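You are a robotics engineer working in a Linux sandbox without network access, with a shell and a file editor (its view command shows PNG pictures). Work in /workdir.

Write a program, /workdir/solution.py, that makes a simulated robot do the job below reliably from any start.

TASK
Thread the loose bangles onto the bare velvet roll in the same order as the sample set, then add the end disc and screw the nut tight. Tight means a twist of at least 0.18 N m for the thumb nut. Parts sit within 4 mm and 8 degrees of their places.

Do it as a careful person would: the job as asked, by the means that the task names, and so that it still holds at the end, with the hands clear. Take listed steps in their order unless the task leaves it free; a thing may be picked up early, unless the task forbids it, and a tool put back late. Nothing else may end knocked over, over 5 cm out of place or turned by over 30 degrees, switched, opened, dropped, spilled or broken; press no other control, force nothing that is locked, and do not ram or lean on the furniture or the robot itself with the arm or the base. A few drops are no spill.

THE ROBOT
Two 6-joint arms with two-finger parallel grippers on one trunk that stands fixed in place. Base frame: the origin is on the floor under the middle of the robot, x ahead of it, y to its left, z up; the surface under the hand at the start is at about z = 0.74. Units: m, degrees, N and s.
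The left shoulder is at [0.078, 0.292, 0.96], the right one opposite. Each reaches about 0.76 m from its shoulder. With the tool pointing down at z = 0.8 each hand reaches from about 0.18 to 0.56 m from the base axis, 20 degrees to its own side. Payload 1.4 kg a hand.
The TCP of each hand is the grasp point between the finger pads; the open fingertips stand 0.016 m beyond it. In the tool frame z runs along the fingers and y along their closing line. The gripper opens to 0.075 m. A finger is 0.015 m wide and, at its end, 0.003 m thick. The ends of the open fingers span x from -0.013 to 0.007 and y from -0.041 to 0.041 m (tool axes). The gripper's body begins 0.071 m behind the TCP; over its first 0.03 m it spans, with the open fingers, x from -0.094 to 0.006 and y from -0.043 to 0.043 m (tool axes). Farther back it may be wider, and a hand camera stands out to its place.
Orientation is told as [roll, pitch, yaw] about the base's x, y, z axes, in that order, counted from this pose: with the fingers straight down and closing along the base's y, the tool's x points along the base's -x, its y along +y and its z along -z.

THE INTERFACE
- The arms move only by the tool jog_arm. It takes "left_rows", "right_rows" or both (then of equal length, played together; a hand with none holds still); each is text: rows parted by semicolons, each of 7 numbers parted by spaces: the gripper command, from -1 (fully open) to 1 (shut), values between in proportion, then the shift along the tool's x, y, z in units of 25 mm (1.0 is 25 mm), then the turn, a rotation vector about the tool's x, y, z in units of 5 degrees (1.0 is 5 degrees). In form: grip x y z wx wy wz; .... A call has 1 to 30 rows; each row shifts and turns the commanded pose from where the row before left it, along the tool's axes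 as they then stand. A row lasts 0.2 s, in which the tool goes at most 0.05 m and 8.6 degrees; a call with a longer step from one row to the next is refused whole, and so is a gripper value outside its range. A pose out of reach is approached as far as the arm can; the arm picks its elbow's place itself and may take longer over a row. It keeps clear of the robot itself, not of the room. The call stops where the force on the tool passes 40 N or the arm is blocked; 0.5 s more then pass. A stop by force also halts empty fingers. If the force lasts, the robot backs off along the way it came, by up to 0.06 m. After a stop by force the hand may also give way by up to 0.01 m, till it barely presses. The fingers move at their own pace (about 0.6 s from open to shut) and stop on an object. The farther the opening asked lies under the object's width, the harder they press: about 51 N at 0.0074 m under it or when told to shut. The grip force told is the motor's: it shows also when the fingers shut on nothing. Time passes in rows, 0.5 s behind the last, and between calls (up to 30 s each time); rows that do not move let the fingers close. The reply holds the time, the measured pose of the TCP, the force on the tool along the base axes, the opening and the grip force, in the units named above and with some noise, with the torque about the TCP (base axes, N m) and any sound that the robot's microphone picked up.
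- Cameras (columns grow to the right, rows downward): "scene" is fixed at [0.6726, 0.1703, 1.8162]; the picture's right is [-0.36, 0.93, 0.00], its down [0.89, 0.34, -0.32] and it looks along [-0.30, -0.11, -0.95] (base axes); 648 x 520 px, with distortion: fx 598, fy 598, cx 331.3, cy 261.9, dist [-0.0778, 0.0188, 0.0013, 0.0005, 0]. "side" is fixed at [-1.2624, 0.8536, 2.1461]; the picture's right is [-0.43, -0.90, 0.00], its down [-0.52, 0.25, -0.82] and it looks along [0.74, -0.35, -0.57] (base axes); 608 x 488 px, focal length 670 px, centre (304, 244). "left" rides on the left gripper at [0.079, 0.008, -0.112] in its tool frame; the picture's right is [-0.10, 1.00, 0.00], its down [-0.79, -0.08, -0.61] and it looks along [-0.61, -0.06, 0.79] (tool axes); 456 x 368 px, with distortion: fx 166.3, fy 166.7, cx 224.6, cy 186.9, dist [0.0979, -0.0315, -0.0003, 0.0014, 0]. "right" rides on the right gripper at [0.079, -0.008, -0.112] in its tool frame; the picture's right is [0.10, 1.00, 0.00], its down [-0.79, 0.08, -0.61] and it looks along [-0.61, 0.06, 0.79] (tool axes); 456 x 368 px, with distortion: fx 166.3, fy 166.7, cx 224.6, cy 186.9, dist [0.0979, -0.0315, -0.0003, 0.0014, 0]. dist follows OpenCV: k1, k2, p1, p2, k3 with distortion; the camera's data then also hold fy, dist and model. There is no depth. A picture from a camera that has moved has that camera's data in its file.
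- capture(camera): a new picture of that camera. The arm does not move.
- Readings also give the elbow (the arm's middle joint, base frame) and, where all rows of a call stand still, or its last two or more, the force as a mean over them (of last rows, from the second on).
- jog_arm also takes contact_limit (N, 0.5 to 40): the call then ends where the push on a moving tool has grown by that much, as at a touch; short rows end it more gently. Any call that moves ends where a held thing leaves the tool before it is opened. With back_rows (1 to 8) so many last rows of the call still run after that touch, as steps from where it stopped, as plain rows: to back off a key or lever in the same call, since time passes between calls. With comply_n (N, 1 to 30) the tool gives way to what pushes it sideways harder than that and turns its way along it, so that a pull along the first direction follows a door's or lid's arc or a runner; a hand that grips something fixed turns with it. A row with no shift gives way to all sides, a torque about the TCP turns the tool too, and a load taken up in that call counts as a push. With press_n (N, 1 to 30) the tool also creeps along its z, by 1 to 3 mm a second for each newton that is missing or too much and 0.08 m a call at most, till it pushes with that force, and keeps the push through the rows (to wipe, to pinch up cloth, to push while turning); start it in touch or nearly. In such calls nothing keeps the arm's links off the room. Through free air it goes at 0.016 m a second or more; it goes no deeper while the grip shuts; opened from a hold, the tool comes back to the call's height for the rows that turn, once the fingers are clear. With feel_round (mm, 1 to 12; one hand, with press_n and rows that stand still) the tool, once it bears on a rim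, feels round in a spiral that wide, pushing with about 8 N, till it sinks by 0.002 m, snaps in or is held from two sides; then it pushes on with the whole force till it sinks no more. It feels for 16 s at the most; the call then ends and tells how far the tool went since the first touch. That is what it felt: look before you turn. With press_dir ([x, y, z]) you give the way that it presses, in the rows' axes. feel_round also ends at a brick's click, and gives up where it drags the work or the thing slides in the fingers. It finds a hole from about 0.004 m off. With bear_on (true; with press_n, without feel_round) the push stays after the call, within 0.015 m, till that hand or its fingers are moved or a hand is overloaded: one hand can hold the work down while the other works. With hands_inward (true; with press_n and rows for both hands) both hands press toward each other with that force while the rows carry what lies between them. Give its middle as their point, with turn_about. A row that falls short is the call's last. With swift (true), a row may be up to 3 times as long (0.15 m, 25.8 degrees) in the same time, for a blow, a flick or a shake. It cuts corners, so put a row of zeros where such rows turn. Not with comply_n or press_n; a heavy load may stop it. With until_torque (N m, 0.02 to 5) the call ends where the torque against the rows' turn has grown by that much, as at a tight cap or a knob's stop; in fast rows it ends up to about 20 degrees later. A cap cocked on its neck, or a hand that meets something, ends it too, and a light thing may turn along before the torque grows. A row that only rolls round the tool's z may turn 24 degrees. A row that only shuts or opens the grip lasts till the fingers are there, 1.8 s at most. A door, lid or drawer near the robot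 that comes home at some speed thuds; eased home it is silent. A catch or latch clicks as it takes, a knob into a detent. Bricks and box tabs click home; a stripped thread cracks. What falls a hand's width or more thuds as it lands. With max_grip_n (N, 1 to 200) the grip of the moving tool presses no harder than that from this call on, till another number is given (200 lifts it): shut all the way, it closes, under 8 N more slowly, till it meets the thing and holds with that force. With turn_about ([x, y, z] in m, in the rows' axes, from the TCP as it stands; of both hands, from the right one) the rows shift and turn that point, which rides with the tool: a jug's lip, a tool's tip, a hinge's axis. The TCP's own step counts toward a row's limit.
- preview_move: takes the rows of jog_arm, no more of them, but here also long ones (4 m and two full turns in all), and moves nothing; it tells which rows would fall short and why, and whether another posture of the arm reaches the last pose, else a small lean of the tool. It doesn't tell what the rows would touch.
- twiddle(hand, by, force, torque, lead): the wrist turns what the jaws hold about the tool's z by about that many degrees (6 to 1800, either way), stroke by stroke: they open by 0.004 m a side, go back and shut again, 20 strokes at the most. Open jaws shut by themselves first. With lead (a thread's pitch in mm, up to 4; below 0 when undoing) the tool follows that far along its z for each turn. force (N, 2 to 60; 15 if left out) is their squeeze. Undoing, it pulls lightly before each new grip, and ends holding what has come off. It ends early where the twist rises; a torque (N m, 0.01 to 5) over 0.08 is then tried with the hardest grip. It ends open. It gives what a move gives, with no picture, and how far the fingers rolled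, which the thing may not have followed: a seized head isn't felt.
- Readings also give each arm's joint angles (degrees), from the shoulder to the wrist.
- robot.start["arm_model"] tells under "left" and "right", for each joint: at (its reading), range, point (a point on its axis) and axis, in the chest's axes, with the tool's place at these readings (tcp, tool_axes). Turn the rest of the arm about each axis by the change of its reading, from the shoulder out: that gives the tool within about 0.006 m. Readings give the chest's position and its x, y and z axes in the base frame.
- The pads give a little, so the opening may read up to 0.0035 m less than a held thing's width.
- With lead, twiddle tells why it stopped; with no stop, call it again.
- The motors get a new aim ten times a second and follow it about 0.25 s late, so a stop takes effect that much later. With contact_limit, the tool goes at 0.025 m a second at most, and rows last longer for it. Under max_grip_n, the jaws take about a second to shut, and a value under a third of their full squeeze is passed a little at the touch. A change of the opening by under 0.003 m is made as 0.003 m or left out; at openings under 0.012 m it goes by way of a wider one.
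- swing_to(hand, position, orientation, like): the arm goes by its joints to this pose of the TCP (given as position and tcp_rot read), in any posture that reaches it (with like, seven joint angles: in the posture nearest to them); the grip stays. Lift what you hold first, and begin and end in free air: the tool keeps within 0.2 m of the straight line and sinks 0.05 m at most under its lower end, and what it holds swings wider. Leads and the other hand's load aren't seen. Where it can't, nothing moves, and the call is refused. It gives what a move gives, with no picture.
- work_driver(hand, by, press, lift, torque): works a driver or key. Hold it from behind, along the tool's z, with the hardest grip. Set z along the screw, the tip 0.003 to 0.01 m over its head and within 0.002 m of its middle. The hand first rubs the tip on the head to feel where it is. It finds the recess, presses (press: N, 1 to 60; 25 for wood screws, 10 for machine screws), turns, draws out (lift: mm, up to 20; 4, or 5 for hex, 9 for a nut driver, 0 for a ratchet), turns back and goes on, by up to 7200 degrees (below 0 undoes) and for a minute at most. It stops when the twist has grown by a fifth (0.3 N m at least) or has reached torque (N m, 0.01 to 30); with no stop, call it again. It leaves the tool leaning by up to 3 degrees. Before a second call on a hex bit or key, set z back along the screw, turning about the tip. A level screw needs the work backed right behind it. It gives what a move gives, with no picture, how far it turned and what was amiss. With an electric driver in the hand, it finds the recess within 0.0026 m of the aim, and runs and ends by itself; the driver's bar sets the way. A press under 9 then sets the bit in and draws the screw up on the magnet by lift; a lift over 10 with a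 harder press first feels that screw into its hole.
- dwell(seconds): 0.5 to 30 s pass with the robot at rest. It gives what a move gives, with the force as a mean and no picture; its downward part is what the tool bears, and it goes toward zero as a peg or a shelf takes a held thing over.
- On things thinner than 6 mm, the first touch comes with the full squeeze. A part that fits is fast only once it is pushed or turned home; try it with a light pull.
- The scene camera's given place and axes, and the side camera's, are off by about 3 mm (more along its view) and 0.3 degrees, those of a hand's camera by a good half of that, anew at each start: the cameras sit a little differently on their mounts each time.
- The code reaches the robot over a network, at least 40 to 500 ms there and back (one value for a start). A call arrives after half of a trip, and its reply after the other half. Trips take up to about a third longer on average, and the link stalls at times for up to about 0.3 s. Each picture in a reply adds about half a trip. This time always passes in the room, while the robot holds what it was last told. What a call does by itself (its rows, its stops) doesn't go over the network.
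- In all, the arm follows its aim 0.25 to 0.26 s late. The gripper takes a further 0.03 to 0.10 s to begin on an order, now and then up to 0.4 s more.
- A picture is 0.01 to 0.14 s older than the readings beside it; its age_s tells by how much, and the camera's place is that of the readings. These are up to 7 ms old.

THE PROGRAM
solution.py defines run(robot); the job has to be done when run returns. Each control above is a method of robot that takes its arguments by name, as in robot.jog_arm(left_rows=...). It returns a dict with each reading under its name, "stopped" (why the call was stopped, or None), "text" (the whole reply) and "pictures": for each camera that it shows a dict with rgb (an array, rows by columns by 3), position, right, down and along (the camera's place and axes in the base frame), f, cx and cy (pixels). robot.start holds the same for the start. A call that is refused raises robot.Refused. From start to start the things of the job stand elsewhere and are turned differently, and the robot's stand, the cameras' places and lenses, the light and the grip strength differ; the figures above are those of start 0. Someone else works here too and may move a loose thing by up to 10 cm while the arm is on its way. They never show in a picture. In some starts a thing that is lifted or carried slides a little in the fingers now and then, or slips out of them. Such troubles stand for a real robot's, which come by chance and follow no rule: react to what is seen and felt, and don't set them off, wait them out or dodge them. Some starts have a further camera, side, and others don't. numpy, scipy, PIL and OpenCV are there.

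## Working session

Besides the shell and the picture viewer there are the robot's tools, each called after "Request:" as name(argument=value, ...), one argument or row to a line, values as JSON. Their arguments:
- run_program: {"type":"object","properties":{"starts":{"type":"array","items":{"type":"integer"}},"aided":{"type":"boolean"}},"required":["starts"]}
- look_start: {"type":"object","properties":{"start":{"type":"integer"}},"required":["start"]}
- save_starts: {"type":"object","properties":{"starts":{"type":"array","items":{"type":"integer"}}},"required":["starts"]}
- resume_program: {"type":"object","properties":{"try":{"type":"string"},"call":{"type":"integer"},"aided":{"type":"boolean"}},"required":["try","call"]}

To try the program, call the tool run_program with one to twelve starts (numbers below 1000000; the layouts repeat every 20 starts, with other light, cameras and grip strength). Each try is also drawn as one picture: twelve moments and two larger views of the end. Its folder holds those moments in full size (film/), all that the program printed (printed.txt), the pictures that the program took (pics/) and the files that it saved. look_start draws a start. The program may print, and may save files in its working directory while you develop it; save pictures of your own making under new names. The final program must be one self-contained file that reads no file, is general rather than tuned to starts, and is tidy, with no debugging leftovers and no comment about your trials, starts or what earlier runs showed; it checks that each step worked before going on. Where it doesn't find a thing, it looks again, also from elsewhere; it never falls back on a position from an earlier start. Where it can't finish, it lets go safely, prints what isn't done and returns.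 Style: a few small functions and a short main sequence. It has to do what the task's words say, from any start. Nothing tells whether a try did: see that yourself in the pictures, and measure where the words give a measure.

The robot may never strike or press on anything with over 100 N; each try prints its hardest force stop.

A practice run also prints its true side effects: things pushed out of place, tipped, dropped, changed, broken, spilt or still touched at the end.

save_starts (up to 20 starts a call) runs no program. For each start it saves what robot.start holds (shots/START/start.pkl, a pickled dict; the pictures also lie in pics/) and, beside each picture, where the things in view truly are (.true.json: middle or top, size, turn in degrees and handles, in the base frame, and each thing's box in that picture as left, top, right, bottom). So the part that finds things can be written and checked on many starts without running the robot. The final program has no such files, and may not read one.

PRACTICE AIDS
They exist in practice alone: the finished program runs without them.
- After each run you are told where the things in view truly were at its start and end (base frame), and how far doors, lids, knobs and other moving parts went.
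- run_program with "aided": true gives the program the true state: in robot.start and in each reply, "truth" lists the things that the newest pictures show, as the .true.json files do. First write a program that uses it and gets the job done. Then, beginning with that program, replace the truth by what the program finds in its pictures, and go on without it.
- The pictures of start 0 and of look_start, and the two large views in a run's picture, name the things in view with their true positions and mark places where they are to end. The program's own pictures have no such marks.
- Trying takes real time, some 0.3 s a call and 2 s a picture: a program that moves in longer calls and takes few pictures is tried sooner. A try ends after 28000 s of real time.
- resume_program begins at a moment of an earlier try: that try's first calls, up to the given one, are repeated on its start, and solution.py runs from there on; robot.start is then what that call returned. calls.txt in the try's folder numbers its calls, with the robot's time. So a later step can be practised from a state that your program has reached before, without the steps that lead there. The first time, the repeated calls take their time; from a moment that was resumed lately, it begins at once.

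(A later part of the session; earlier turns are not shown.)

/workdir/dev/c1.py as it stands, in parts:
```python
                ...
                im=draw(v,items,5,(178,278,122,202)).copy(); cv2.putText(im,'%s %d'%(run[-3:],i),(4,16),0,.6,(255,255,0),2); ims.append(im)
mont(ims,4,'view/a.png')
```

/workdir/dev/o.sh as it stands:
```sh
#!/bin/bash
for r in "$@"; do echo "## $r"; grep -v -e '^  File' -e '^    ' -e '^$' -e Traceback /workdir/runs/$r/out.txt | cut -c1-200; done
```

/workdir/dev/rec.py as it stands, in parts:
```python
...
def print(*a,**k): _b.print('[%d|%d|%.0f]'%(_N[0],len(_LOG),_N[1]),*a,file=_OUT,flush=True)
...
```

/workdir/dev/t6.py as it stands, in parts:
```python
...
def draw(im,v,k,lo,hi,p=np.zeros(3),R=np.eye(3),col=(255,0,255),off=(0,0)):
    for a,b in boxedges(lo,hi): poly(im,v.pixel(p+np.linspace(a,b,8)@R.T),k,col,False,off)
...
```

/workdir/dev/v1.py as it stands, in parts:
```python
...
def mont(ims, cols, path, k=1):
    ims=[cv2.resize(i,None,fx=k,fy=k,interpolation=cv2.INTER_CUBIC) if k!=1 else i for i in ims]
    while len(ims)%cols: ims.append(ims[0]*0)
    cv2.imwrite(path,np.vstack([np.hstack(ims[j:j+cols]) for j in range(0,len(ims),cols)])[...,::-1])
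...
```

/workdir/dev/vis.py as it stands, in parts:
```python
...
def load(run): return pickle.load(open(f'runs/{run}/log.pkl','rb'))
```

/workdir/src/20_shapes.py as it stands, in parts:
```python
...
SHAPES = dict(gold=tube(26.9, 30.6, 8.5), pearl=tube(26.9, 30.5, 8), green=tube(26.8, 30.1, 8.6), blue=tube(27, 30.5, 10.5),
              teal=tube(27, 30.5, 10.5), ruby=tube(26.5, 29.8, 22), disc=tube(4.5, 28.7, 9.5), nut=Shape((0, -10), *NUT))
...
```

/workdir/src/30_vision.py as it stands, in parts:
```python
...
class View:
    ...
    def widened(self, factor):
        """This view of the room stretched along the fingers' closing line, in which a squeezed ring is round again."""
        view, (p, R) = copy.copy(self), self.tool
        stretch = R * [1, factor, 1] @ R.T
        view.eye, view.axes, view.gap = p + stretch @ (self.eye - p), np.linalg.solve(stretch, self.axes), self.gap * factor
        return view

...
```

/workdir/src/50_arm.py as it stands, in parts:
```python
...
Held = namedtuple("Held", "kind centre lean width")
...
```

Request:
run_program(
  starts=[203,200],
  aided=true,
)

```text
start 203: the program ran to its end; ended at 222 s after 114 calls; force stops 0; side effects: set bangle4 is still touched; picture: runs/020_start203/film.png
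truly, at the start (base frame, m): bare bangle roll middle [0.528, -0.065, 0.841], turned -89.0 degrees; gold chain bangle middle [0.377, -0.235, 0.756], turned 166.0 degrees; teal silk bangle middle [0.405, 0.323, 0.746], turned -72.0 degrees; pearl bangle middle [0.502, -0.365, 0.756], turned -89.0 degrees; blue silk bangle middle [0.359, -0.138, 0.757], turned -133.0 degrees; green silk bangle middle [0.501, -0.271, 0.756], turned -89.0 degrees; broad ruby bangle middle [0.587, 0.063, 0.763], turned 163.0 degrees; green silk bangle middle [0.393, 0.233, 0.756], turned -89.0 degrees; blue silk bangle middle [0.496, 0.05, 0.757], turned -3.0 degrees; pearl bangle middle [0.523, 0.164, 0.756], turned -52.0 degrees; teal silk bangle middle [0.349, -0.38, 0.755], turned 88.0 degrees; gold chain bangle middle [0.388, 0.057, 0.756], turned 98.0 degrees; end disc middle [0.576, 0.272, 0.756], turned -22.0 degrees; thumb nut middle [0.411, -0.025, 0.761], turned -116.0 degrees; bangle set board middle [0.498, -0.066, 0.745], turned -89.0 degrees; sample bangle set middle [0.6, -0.279, 0.847], turned -89.0 degrees
truly, at the end (base frame, m): bare bangle roll middle [0.528, -0.065, 0.841], turned -89.0 degrees; gold chain bangle middle [0.377, -0.235, 0.756], turned 166.0 degrees; teal silk bangle middle [0.405, 0.323, 0.746], turned -72.0 degrees; pearl bangle middle [0.502, -0.365, 0.756], turned -89.0 degrees; blue silk bangle middle [0.359, -0.138, 0.757], turned -133.0 degrees; green silk bangle middle [0.53, -0.065, 0.905], turned -48.0 degrees; broad ruby bangle middle [0.587, 0.063, 0.763], turned 163.0 degrees; green silk bangle middle [0.393, 0.233, 0.756], turned -89.0 degrees; blue silk bangle middle [0.496, 0.05, 0.757], turned -3.0 degrees; pearl bangle middle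 [0.523, 0.164, 0.756], turned -52.0 degrees; teal silk bangle middle [0.349, -0.38, 0.755], turned 88.0 degrees; gold chain bangle middle [0.388, 0.057, 0.756], turned 98.0 degrees; end disc middle [0.576, 0.272, 0.756], turned -22.0 degrees; thumb nut middle [0.411, -0.025, 0.761], turned -116.0 degrees; bangle set board middle [0.498, -0.066, 0.745], turned -89.0 degrees; sample bangle set middle [0.6, -0.279, 0.847], turned -89.0 degrees

start 200: the program ran to its end; ended at 295 s after 120 calls; force stops 0; side effects: set bangle6 is still touched; picture: runs/020_start200/film.png
truly, at the start (base frame, m): bare bangle roll middle [0.375, 0.025, 0.841], turned -90.0 degrees; gold chain bangle middle [0.238, -0.109, 0.756], turned -123.0 degrees; teal silk bangle middle [0.321, 0.429, 0.746], turned 128.0 degrees; pearl bangle middle [0.352, -0.334, 0.753], turned -178.0 degrees; blue silk bangle middle [0.268, 0.146, 0.757], turned -173.0 degrees; green silk bangle middle [0.345, -0.18, 0.756], turned -90.0 degrees; broad ruby bangle middle [0.498, 0.164, 0.762], turned 31.0 degrees; green silk bangle middle [0.245, 0.325, 0.756], turned -90.0 degrees; blue silk bangle middle [0.395, -0.076, 0.757], turned -2.0 degrees; pearl bangle middle [0.361, 0.165, 0.756], turned 161.0 degrees; teal silk bangle middle [0.245, -0.275, 0.757], turned -90.0 degrees; gold chain bangle middle [0.24, 0.245, 0.756], turned 98.0 degrees; end disc middle [0.424, 0.319, 0.756], turned 116.0 degrees; thumb nut middle [0.245, 0.025, 0.761], turned -90.0 degrees; sample bangle set middle [0.444, -0.19, 0.847], turned -90.0 degrees; bangle set board middle [0.345, 0.025, 0.745], turned -90.0 degrees
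truly, at the end (base frame, m): bare bangle roll middle [0.375, 0.025, 0.841], turned -90.0 degrees; gold chain bangle middle [0.238, -0.109, 0.756], turned -123.0 degrees; teal silk bangle middle [0.321, 0.429, 0.746], turned 128.0 degrees; pearl bangle middle [0.352, -0.334, 0.753], turned -178.0 degrees; blue silk bangle middle [0.268, 0.146, 0.757], turned -173.0 degrees; green silk bangle middle [0.345, -0.18, 0.756], turned -90.0 degrees; broad ruby bangle middle [0.498, 0.164, 0.762], turned 31.0 degrees; green silk bangle middle [0.378, 0.021, 0.904], turned 155.0 degrees; blue silk bangle middle [0.395, -0.076, 0.757], turned -2.0 degrees; pearl bangle middle [0.361, 0.165, 0.756], turned 161.0 degrees; teal silk bangle middle [0.245, -0.275, 0.757], turned -90.0 degrees; gold chain bangle middle [0.24, 0.245, 0.756], turned 98.0 degrees; end disc middle [0.424, 0.319, 0.756], turned 116.0 degrees; thumb nut middle [0.245, 0.025, 0.761], turned -90.0 degrees; bangle set board middle [0.345, 0.025, 0.745], turned -90.0 degrees; sample bangle set middle [0.444, -0.19, 0.847], turned -90.0 degrees
```

```bash
cd /workdir && dev/o.sh 020_start203 020_start200 | cut -c1-170
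```

```text
## 020_start203
[50|17|172] inspect right green [ 0.498 -0.271  0.756] tilt 0 green q0.75 d (-0.9 -0.1 +0.5) tilt 1 T(-3.2 +0.1 -0.3) tilt 0
[53|18|177] track right green [ 0.498 -0.271  0.756] tilt 0 green q0.73 d (-0.4 -0.3 +0.5) tilt 0 T(-3.2 +0.1 -0.3) tilt 0
[56|19|179] track right green [ 0.498 -0.271  0.756] tilt 0 green q0.73 d (-0.6 +0.2 +0.1) tilt 1 T(-3.3 -0.1 -0.1) tilt 0
[59|20|180] track right green [ 0.497 -0.271  0.756] tilt 0 green q0.75 d (-0.4 +0.2 +0.1) tilt 1 T(-3.6 +0.0 -0.1) tilt 0
[59|20|180] grip miss (+0.5 -0.5 +0.3)
[61|21|182] gauge (+2.1 +0.0 +13.8) lean 32.1 w 0.923
[61|21|182] gauge (+2.3 +0.8 +13.9) lean 32.7 w 0.933
[63|22|184] held green q0.78 in (+2.2 +0.7 +14.3) lean 32.5 gap 57.2 F1.7 T(-2.4 -0.3 +1.3) tilt 1
[63|22|184] === off (0, 0)
[66|23|192]   low (+1.5 -4.9 +209.0) q0.67 t0.5 z+1.0 green q0.80 in (+2.3 +0.7 +13.9) lean 32.2 gap 57.2 F1.6 TRUE (+1.0 -4.9 +210.0) tilt 1/0
[68|24|193]   low (-0.8 -0.9 +184.3) q0.71 t0.6 z+1.6 green q0.80 in (+2.2 +0.8 +14.0) lean 32.3 gap 57.2 F1.5 TRUE (-1.8 -1.3 +185.0) tilt 1/0
[70|25|194]   low (-1.4 -0.1 +184.4) q0.72 t0.4 z+1.0 green q0.80 in (+2.2 +0.8 +14.0) lean 32.3 gap 57.2 F1.1 TRUE (-2.2 +0.0 +185.0) tilt 1/0
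[72|26|195]   low (-0.0 +1.0 +177.8) q0.72 t0.3 z+1.6 green q0.77 in (+2.3 +0.8 +13.8) lean 32.4 gap 57.2 F1.7 TRUE (-0.4 +1.3 +179.0) tilt 1/0
[74|27|196]   low (-1.3 +1.0 +165.2) q0.74 t0.2 z+1.7 green q0.77 in (+2.2 +0.7 +13.8) lean 32.4 gap 57.2 F2.0 TRUE (-1.8 +0.9 +166.0) tilt 1/0
[76|28|197]   low (+1.2 +0.9 +161.6) q0.67 t0.3 z+1.4 green q0.78 in (+2.5 +0.7 +13.2) lean 32.9 gap 57.2 F1.5 TRUE (+0.4 +0.9 +162.0) tilt 1/0
[78|29|198]   low (+1.3 +0.6 +154.7) q0.69 t0.3 z+1.1 green q0.68 in (+2.4 +0.6 +13.3) lean 35.1 gap 57.2 F1.7 TRUE (+0.4 +0.9 +156.0) tilt 2/0
[80|30|199]   low (+3.0 +0.4 +153.6) q0.73 t0.2 z+0.5 green q0.66 in (+1.3 +0.9 +11.6) lean 39.7 gap 57.6 F2.8 TRUE (+2.2 +0.0 +155.0) tilt 6/0
[81|30|201] === off (0, 1.5)
[83|31|203]   low (-0.5 +0.2 +200.6) q0.70 t0.3 z+1.5 green q0.86 in (+2.1 +0.7 +10.4) lean 40.3 gap 57.2 F1.8 TRUE (-0.9 +0.4 +202.0) tilt 2/0
[85|32|204]   low (-0.4 +0.1 +196.1) q0.73 t0.3 z+1.6 green q0.86 in (+2.1 +0.7 +10.3) lean 40.4 gap 57.2 F1.8 TRUE (-0.9 +0.4 +197.0) tilt 1/0
[87|33|205]   low (+1.3 +0.3 +193.3) q0.69 t0.4 z+1.1 green q0.86 in (+2.0 +0.7 +10.5) lean 40.3 gap 57.2 F1.4 TRUE (+0.4 +0.9 +194.0) tilt 1/0
[89|34|206]   low (-1.0 +0.7 +181.1) q0.66 t0.2 z+1.7 green q0.86 in (+2.1 +0.8 +10.3) lean 40.4 gap 57.2 F1.5 TRUE (-1.8 +0.9 +183.0) tilt 1/0
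[91|35|207]   low (+0.1 +1.0 +168.8) q0.67 t0.9 z+2.5 green q0.85 in (+1.9 +1.0 +10.7) lean 40.4 gap 57.2 F1.9 TRUE (+0.5 +0.9 +172.0) tilt 1/0
[93|36|208]   low (+1.5 +1.1 +160.1) q0.74 t0.3 z+0.8 green q0.75 in (+1.9 +1.0 +10.5) lean 40.3 gap 57.2 F1.4 TRUE (+0.5 +0.9 +161.0) tilt 1/0
[95|37|209]   low (+1.7 +0.9 +154.1) q0.74 t0.2 z+0.3 green q0.67 in (+1.6 +0.9 +10.1) lean 43.0 gap 57.6 F1.7 TRUE (+0.5 +0.9 +155.0) tilt 3/0
[97|38|210]   low (+7.4 +5.7 +153.5) q0.78 t0.3 z-0.4 green q0.46 in (-2.9 +6.2 +10.4) lean 48.6 gap 57.6 F2.4 TRUE (+2.2 -0.0 +155.0) tilt 7/0
[98|38|213] === off (0, -1.5)
[100|39|215]   low (-0.5 +2.2 +200.5) q0.68 t0.4 z+1.6 green q0.67 in (-1.5 +6.0 +9.8) lean 49.0 gap 57.2 F1.1 TRUE (-4.9 -3.1 +202.0) tilt 1/0
[102|40|216]   low (-4.2 -3.8 +196.3) q0.65 t0.4 z+1.6 green q0.72 in (+0.2 +1.9 +7.5) lean 49.1 gap 57.2 F1.0 TRUE (-4.5 -4.5 +197.0) tilt 0/0
[104|41|217]   low (+0.7 -5.2 +197.9) q0.61 t0.3 z+0.2 green q0.75 in (+1.8 +0.9 +5.1) lean 49.3 gap 57.2 F1.7 TRUE (+0.9 -4.9 +199.0) tilt 2/0
[106|42|218]   low (+0.3 -5.1 +179.7) q0.63 t0.4 z+0.5 green q0.74 in (+1.8 +0.7 +5.1) lean 49.4 gap 57.2 F0.8 TRUE (-0.5 -5.4 +181.0) tilt 1/0
[108|43|219]   low (-0.0 -2.4 +168.9) q0.65 t0.5 z+0.2 green q0.69 in (+1.8 +0.7 +5.1) lean 49.4 gap 57.2 F1.4 TRUE (-0.9 -1.8 +170.0) tilt 0/0
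[110|44|220]   low (-1.5 -1.7 +155.7) q0.71 t0.6 z+2.3 green q0.67 in (+1.7 +0.7 +5.1) lean 49.2 gap 57.2 F1.2 TRUE (-1.8 -1.3 +158.0) tilt 0/0
[112|45|221]   low (+1.4 -0.2 +154.4) q0.73 t0.5 z+0.0 green q0.53 in (+0.9 +0.7 +6.0) lean 49.2 gap 57.2 F1.0 TRUE (+0.0 +0.0 +155.0) tilt 1/0
[114|46|222] held green q0.29 in (+2.9 +0.3 +7.0) lean 50.9 gap 57.2 F1.9 T(-0.4 +0.4 -7.4) tilt 8
<run_path>.Setback: the green part is not in the fingers
[114|46|222] cpu 54.454351701
## 020_start200
[53|17|208] inspect left green [0.247 0.32  0.756] tilt 0 green q0.75 d (-0.4 +0.5 +0.5) tilt 1 T(+2.5 -5.1 -0.3) tilt 0
[56|18|213] track left green [0.247 0.32  0.756] tilt 0 green q0.73 d (+0.0 +0.1 +0.0) tilt 0 T(+2.5 -5.1 -0.3) tilt 0
[59|19|216] track left green [0.247 0.32  0.756] tilt 0 green q0.72 d (+0.3 -0.3 +0.2) tilt 0 T(+2.5 -5.0 -0.3) tilt 0
[62|20|219] track left green [0.248 0.32  0.756] tilt 0 green q0.70 d (+0.3 -0.4 -0.5) tilt 1 T(+2.6 -5.2 -0.2) tilt 0
[62|20|219] grip miss (-0.7 +0.7 -0.6)
[64|21|222] gauge (-0.6 -0.0 +12.1) lean 15.8 w 0.898
[64|21|222] gauge (-4.4 -0.3 +9.6) lean 17.2 w 0.825
[66|22|224] held green q0.60 in (-1.3 +0.1 +4.1) lean 18.1 gap 57.0 F1.0 T(+1.9 -13.6 +8.9) tilt 1
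[66|22|224] === off (0, 0)
[70|23|240]   low (+0.6 +2.6 +212.2) q0.71 t0.7 z+0.8 green q0.62 in (-2.4 +0.8 +5.3) lean 18.5 gap 57.0 F1.5 TRUE (+4.3 +1.1 +209.0) tilt 3/0
[72|24|242]   low (+0.5 +0.5 +193.7) q0.70 t0.7 z+0.2 green q0.60 in (-1.4 +0.4 +3.3) lean 20.0 gap 57.0 F0.9 TRUE (+3.5 -0.9 +190.0) tilt 3/0
[74|25|244]   low (-0.5 -1.6 +179.2) q0.74 t0.6 z+0.2 green q0.60 in (-1.5 +0.3 +3.9) lean 19.1 gap 57.0 F1.1 TRUE (+3.4 -2.3 +175.0) tilt 4/0
[76|26|246]   low (+0.5 -1.7 +178.5) q0.75 t0.6 z+0.0 green q0.60 in (-1.6 +0.2 +4.1) lean 18.9 gap 57.0 F1.1 TRUE (+4.1 -3.1 +175.0) tilt 4/0
[78|27|247]   low (+1.3 -0.4 +174.3) q0.73 t0.6 z-0.2 green q0.61 in (-1.8 +0.5 +4.7) lean 18.3 gap 57.0 F1.0 TRUE (+4.9 -1.0 +171.0) tilt 4/0
[80|28|249]   low (-3.1 +0.4 +159.3) q0.69 t0.6 z+0.7 green q0.61 in (-2.7 +0.3 +7.9) lean 24.7 gap 57.0 F1.2 TRUE (+2.8 -0.2 +155.0) tilt 5/0
[82|29|251]   low (-1.1 +0.7 +157.3) q0.68 t0.7 z+0.5 green q0.63 in (-2.0 +0.5 +5.4) lean 28.0 gap 57.4 F2.3 TRUE (+2.8 -0.2 +154.0) tilt 8/0
[84|30|252]   low (+3.0 +0.1 +152.6) q0.69 t0.6 z+0.3 green q0.54 in (-5.5 -0.3 +3.5) lean 31.5 gap 57.7 F4.6 TRUE (+4.2 -0.3 +153.0) tilt 13/0
[85|30|255] STOPPED stopped in row 6 (left hand): the held thing left the tool; the commanded pose is now the measured one
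[86|30|257] === off (0, 1.5)
[88|31|259]   low (+1.0 +0.6 +206.5) q0.73 t0.7 z-0.5 green q0.74 in (-3.9 -0.3 +1.8) lean 35.9 gap 57.0 F0.8 TRUE (+4.2 -0.3 +205.0) tilt 5/0
[90|32|262]   low (+0.3 +0.4 +194.7) q0.72 t0.6 z-0.5 green q0.74 in (-3.8 -0.3 +1.6) lean 36.0 gap 57.0 F1.2 TRUE (+2.8 -0.2 +194.0) tilt 1/0
[92|33|263]   low (-0.2 +0.7 +187.5) q0.70 t0.6 z-0.2 green q0.74 in (-3.6 -0.4 +1.4) lean 36.1 gap 57.0 F1.0 TRUE (+2.8 -0.2 +187.0) tilt 1/0
[94|34|265]   low (-2.0 +1.6 +175.9) q0.65 t1.2 z+2.0 green q0.74 in (-3.6 -0.5 +1.4) lean 36.0 gap 57.0 F0.9 TRUE (+2.9 +1.2 +178.0) tilt 2/0
[96|35|267]   low (+0.5 +2.2 +168.2) q0.71 t0.5 z+0.4 green q0.70 in (-2.9 -0.1 +0.0) lean 36.7 gap 57.0 F1.0 TRUE (+3.7 +1.9 +168.0) tilt 3/0
[98|36|269]   low (+3.5 +2.7 +163.1) q0.66 t0.6 z-0.8 green q0.63 in (-2.7 +0.0 -0.3) lean 36.6 gap 57.0 F1.3 TRUE (+5.1 +1.7 +162.0) tilt 3/0
[100|37|270]   low (+3.5 +0.6 +154.7) q0.69 t0.5 z-0.5 green q0.58 in (-4.5 -0.8 +2.0) lean 44.6 gap 57.0 F1.4 TRUE (+5.7 +1.0 +154.0) tilt 12/0
[102|38|272]   low (+6.5 +0.7 +151.7) q0.68 t0.5 z-0.6 green q0.61 in (-7.3 -0.5 +2.4) lean 53.2 gap 57.4 F2.9 TRUE (+5.7 +1.0 +153.0) tilt 20/0
[103|38|274] STOPPED stopped in row 5 (left hand): the held thing left the tool; the commanded pose is now the measured one
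[104|38|276] === off (0, -1.5)
[106|39|282]   low (+2.5 -0.2 +216.8) q0.45 t0.2 z-1.7 green q0.92 in (-6.5 -0.2 +1.6) lean 53.0 gap 57.0 F0.7 TRUE (+2.7 -1.6 +217.0) tilt 2/0
[108|40|284]   low (-0.3 -0.4 +193.9) q0.57 t0.7 z-1.4 green q0.92 in (-6.5 +0.1 +1.5) lean 53.0 gap 57.0 F1.1 TRUE (-0.1 -1.4 +195.0) tilt 2/0
[110|41|286]   low (-1.1 -0.8 +183.5) q0.56 t0.7 z-1.8 green q0.91 in (-6.4 -0.1 +1.5) lean 52.9 gap 57.1 F1.5 TRUE (-1.5 -1.3 +184.0) tilt 2/0
[112|42|288]   low (+1.1 -1.0 +176.3) q0.55 t1.3 z-3.0 green q0.88 in (-6.5 -0.2 +1.6) lean 52.9 gap 57.0 F1.0 TRUE (-0.1 -1.4 +176.0) tilt 2/0
[114|43|289]   low (-0.7 -1.1 +163.8) q0.56 t0.8 z-1.5 green q0.87 in (-6.5 -0.1 +1.5) lean 52.9 gap 57.0 F1.1 TRUE (-0.8 -2.1 +165.0) tilt 2/0
[116|44|291]   low (+0.8 -1.2 +156.7) q0.71 t0.7 z-1.1 green q0.72 in (-6.2 -0.2 +1.0) lean 52.7 gap 57.0 F0.9 TRUE (+1.3 -1.5 +158.0) tilt 2/0
[118|45|293]   low (+0.3 -0.2 +156.6) q0.64 t0.6 z-1.1 green q0.65 in (-8.0 -0.0 -1.5) lean 51.8 gap 57.1 F1.0 TRUE (+2.1 -0.8 +155.0) tilt 5/0
[120|46|295] held green q0.10 in (-4.2 -0.3 -2.0) lean 51.8 gap 57.5 F3.6 T(+1.5 -2.0 -6.6) tilt 19
<run_path>.Setback: the green part is not in the fingers
[120|46|295] cpu 49.221905283000005
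```

```bash
cd /workdir
python3 - <<'EOF'
import pickle,numpy as np
np.set_printoptions(precision=2,suppress=True,linewidth=250,formatter={'float':lambda x:'%+5.2f'%x})
for r in ('020_start203','020_start200'):
    E=pickle.load(open(f'runs/{r}/log.pkl','rb'))['extra']
    for n,s,goal,lead,way,aim,q in E[:20]: print(n,'way',way[:4],'lead',lead[:4],'lag',(aim-q),'err',(q-goal)[:4])
EOF
```

```text
52 way [-0.25 +2.31 +1.07 -3.04] lead [-0.13 +0.31 +0.24 -0.20] lag [-0.25 +0.64 +0.35 -0.22 -0.17 -0.38] err [+0.12 -0.34 -0.11 +0.02]
54 way [-0.13 +1.92 +0.68 -2.18] lead [-0.22 +0.54 +0.32 -0.21] lag [-0.22 +0.56 +0.37 -0.36 -0.24 -0.38] err [-0.00 -0.02 -0.06 +0.15]
55 way [-0.03 +1.27 +0.37 -1.72] lead [-0.22 +0.56 +0.36 -0.32] lag [-0.18 +0.56 +0.47 -0.51 -0.28 -0.33] err [-0.04 -0.01 -0.11 +0.19]
57 way [+0.05 +0.77 +0.35 -1.19] lead [-0.19 +0.56 +0.44 -0.45] lag [-0.17 +0.56 +0.62 -0.59 -0.25 -0.35] err [-0.02 +0.00 -0.18 +0.14]
58 way [+0.03 +0.32 +0.24 -0.53] lead [-0.18 +0.56 +0.57 -0.55] lag [-0.13 +0.59 +0.62 -0.60 -0.26 -0.33] err [-0.05 -0.03 -0.05 +0.05]
67 way [+0.53 -0.73 +4.41 -3.75] lead [+0.41 -0.84 +1.48 -1.02] lag [+0.50 -1.39 +0.43 -0.21 +0.34 -0.46] err [-0.08 +0.55 +1.05 -0.82]
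69 way [+0.09 -0.85 +1.62 -1.68] lead [+0.47 -1.23 +0.75 -0.45] lag [+0.48 -1.32 +0.75 -0.55 +0.38 -0.32] err [-0.01 +0.10 -0.00 +0.10]
71 way [+0.01 +0.24 +1.86 -2.26] lead [+0.48 -1.29 +0.75 -0.52] lag [+0.34 -1.12 +1.16 -0.97 +0.33 -0.29] err [+0.13 -0.17 -0.41 +0.45]
73 way [-0.12 +0.09 +2.55 -2.71] lead [-0.19 -1.17 +1.04 -0.83] lag [-0.02 -0.87 +0.38 -0.45 +0.33 -0.30] err [-0.17 -0.30 +0.66 -0.38]
75 way [-0.10 +0.48 +1.10 -1.54] lead [-0.07 -0.96 +0.58 -0.57] lag [-0.13 -0.53 +0.59 -0.47 +0.37 -0.29] err [+0.06 -0.43 -0.01 -0.09]
77 way [-0.10 +0.65 +1.84 -1.95] lead [-0.11 -0.66 +0.59 -0.50] lag [-0.24 -0.07 +0.80 -0.56 +0.58 -0.32] err [+0.12 -0.59 -0.21 +0.06]
79 way [-0.04 +0.94 +1.78 -1.97] lead [-0.20 -0.25 +0.73 -0.54] lag [-0.26 +0.71 +1.26 -0.48 +0.47 -0.29] err [+0.06 -0.96 -0.52 -0.06]
84 way [+0.13 -1.46 +4.52 -5.03] lead [+0.07 -1.45 +1.12 -1.03] lag [+0.04 -0.98 +0.59 -0.63 +0.52 -0.16] err [+0.02 -0.48 +0.53 -0.40]
86 way [+0.18 +0.68 +1.47 -1.86] lead [+0.05 -1.12 +0.75 -0.75] lag [+0.18 -0.49 +1.11 -0.86 +0.38 -0.10] err [-0.13 -0.63 -0.36 +0.10]
88 way [+0.15 +1.08 +2.09 -2.22] lead [+0.14 -0.68 +1.00 -0.83] lag [+0.22 +0.37 +0.48 -0.62 +0.34 -0.13] err [-0.08 -1.05 +0.52 -0.21]
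90 way [-0.03 +1.92 -0.21 -0.37] lead [+0.19 +0.05 +0.64 -0.68] lag [+0.18 +0.72 +0.08 +0.05 +0.27 -0.09] err [+0.01 -0.66 +0.56 -0.73]
92 way [+0.01 +1.17 +0.56 -0.89] lead [+0.19 +0.52 +0.25 -0.17] lag [+0.26 +0.66 +0.25 -0.07 +0.20 +0.07] err [-0.08 -0.15 -0.00 -0.10]
94 way [+0.09 +0.49 +2.02 -2.26] lead [+0.24 +0.62 +0.25 -0.10] lag [+0.21 +0.83 +1.00 -0.71 +0.37 -0.02] err [+0.03 -0.21 -0.75 +0.61]
96 way [+0.09 +0.75 +2.27 -2.66] lead [+0.22 +0.77 +0.78 -0.52] lag [+0.22 +1.50 +1.27 +0.01 +0.63 -0.18] err [+0.00 -0.73 -0.49 -0.54]
101 way [-0.38 -0.47 +2.86 -3.80] lead [-0.10 -1.12 +0.56 -0.45] lag [-0.25 -1.10 +0.71 -0.61 +0.43 -0.11] err [+0.15 -0.02 -0.15 +0.16]
55 way [+0.12 +3.12 +1.57 -4.45] lead [+0.01 +0.22 +0.03 +0.03] lag [-0.00 +0.81 +0.21 -0.63 +0.14 -0.06] err [+0.01 -0.59 -0.18 +0.66]
57 way [+0.00 +3.07 +1.26 -4.22] lead [+0.00 +0.64 +0.16 -0.44] lag [-0.05 +0.81 +0.29 -0.61 +0.14 -0.11] err [+0.05 -0.17 -0.13 +0.18]
58 way [-0.05 +2.13 +0.81 -2.81] lead [-0.03 +0.76 +0.25 -0.56] lag [-0.17 +1.01 +0.09 -0.51 +0.14 -0.20] err [+0.13 -0.26 +0.16 -0.05]
60 way [-0.19 +1.56 +0.16 -1.55] lead [-0.13 +0.94 +0.14 -0.53] lag [-0.32 +0.91 +0.16 -0.72 +0.17 -0.29] err [+0.19 +0.03 -0.02 +0.19]
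61 way [-0.17 +0.49 +0.16 -0.86] lead [-0.26 +0.92 +0.15 -0.66] lag [-0.44 +0.42 +0.40 -0.81 +0.23 -0.35] err [+0.18 +0.50 -0.25 +0.15]
71 way [-0.27 -0.71 +4.99 -4.71] lead [-0.23 +0.11 +0.41 -0.51] lag [-0.29 -0.51 +0.94 -1.05 -0.36 +0.29] err [+0.06 +0.62 -0.54 +0.54]
73 way [+0.05 -2.27 +5.68 -5.50] lead [-0.27 -0.32 +0.78 -0.89] lag [-0.11 -0.86 +0.40 -0.45 -0.17 +0.12] err [-0.16 +0.54 +0.38 -0.43]
75 way [+0.29 +0.61 +0.01 -0.25] lead [+0.08 -0.70 +0.52 -0.58] lag [+0.15 -0.12 +0.33 -0.40 -0.16 +0.10] err [-0.07 -0.58 +0.19 -0.18]
77 way [+0.31 +1.82 -0.13 -0.08] lead [+0.13 -0.30 +0.38 -0.46] lag [+0.28 +0.87 +0.29 -0.21 -0.18 +0.13] err [-0.15 -1.17 +0.10 -0.25]
79 way [+0.16 +1.49 +1.50 -1.68] lead [+0.24 +0.52 +0.32 -0.28] lag [+0.28 +0.84 +0.37 -0.54 -0.23 +0.20] err [-0.04 -0.32 -0.05 +0.26]
81 way [+0.01 +1.23 +0.70 -1.82] lead [+0.27 +0.74 +0.35 -0.46] lag [+0.29 +1.62 +0.95 -1.73 -0.23 +0.21] err [-0.02 -0.88 -0.60 +1.27]
83 way [+0.00 +1.16 +2.42 -3.37] lead [+0.28 +1.36 +0.77 -1.35] lag [+0.27 +2.33 +1.20 -1.64 -0.20 +0.21] err [+0.01 -0.98 -0.42 +0.29]
89 way [+0.19 -3.87 +9.66 -10.95] lead [+0.11 -0.74 +0.41 -0.38] lag [+0.03 -0.86 +0.56 -0.49 -0.03 +0.21] err [+0.08 +0.11 -0.15 +0.10]
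91 way [+0.20 +0.40 +1.88 -2.38] lead [+0.05 -0.82 +0.52 -0.46] lag [+0.17 -0.49 +0.80 -0.98 -0.04 +0.23] err [-0.12 -0.33 -0.28 +0.52]
93 way [+0.20 +0.72 +2.12 -2.82] lead [+0.14 -0.59 +0.72 -0.82] lag [+0.28 +0.18 +0.32 -0.47 -0.09 +0.20] err [-0.14 -0.77 +0.40 -0.36]
95 way [+0.12 +4.82 -5.92 +6.39] lead [+0.23 -0.05 +0.44 -0.57] lag [+0.35 +0.69 -0.70 +0.42 -0.22 +0.11] err [-0.12 -0.74 +1.14 -0.99]
97 way [+0.01 +1.04 +1.01 -1.45] lead [+0.32 +0.46 -0.36 +0.12] lag [+0.28 +0.90 +0.14 -0.11 -0.24 +0.17] err [+0.03 -0.43 -0.50 +0.24]
99 way [-0.03 +0.90 +2.31 -2.52] lead [+0.29 +0.77 -0.01 -0.04] lag [+0.22 +1.25 +0.62 -0.07 +0.19 +0.14] err [+0.07 -0.48 -0.63 +0.03]
101 way [+0.21 +1.27 +1.71 -1.89] lead [+0.24 +1.11 +0.43 -0.06] lag [+0.28 +1.90 +1.35 -0.20 +0.59 +0.17] err [-0.04 -0.79 -0.92 +0.13]
107 way [-0.03 +1.60 +3.47 -4.57] lead [-0.10 +0.36 +0.83 -0.91] lag [-0.33 +0.48 +0.41 -0.40 +0.16 +0.14] err [+0.23 -0.11 +0.41 -0.51]
```

```bash
cd /workdir && rm -f view/*.png; cat > dev/c3.py <<'EOF'
from off import *
ims=[]
for run,idx in eval(sys.argv[1]):
    D,W,A=setup(run)
    for i in idx:
        e=D['log'][i]; N=e['note']; v=vw(D,W,A,i); items=[]
        if 'hold' in N and '-n' not in sys.argv: h=Held(*N['hold']); p,R=v.tool; items=[(SHAPES[h.kind],p+R@(h.centre*[1,1/h.width,1]),N['held'][2],'')]; v=v.widened(1/h.width)
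        im=draw(v,items,5,(178,278,122,212)).copy(); cv2.putText(im,'%s %d'%(run[-3:],i),(4,16),0,.6,(255,255,0),2); ims.append(im)
mont(ims,4 if len(ims)>6 else 3,'view/a.png')
EOF
python3 dev/c3.py "[('020_start200',[19,20,21,22]),('020_start203',[20,26,28,29])]"
```

```text
(no output)
```

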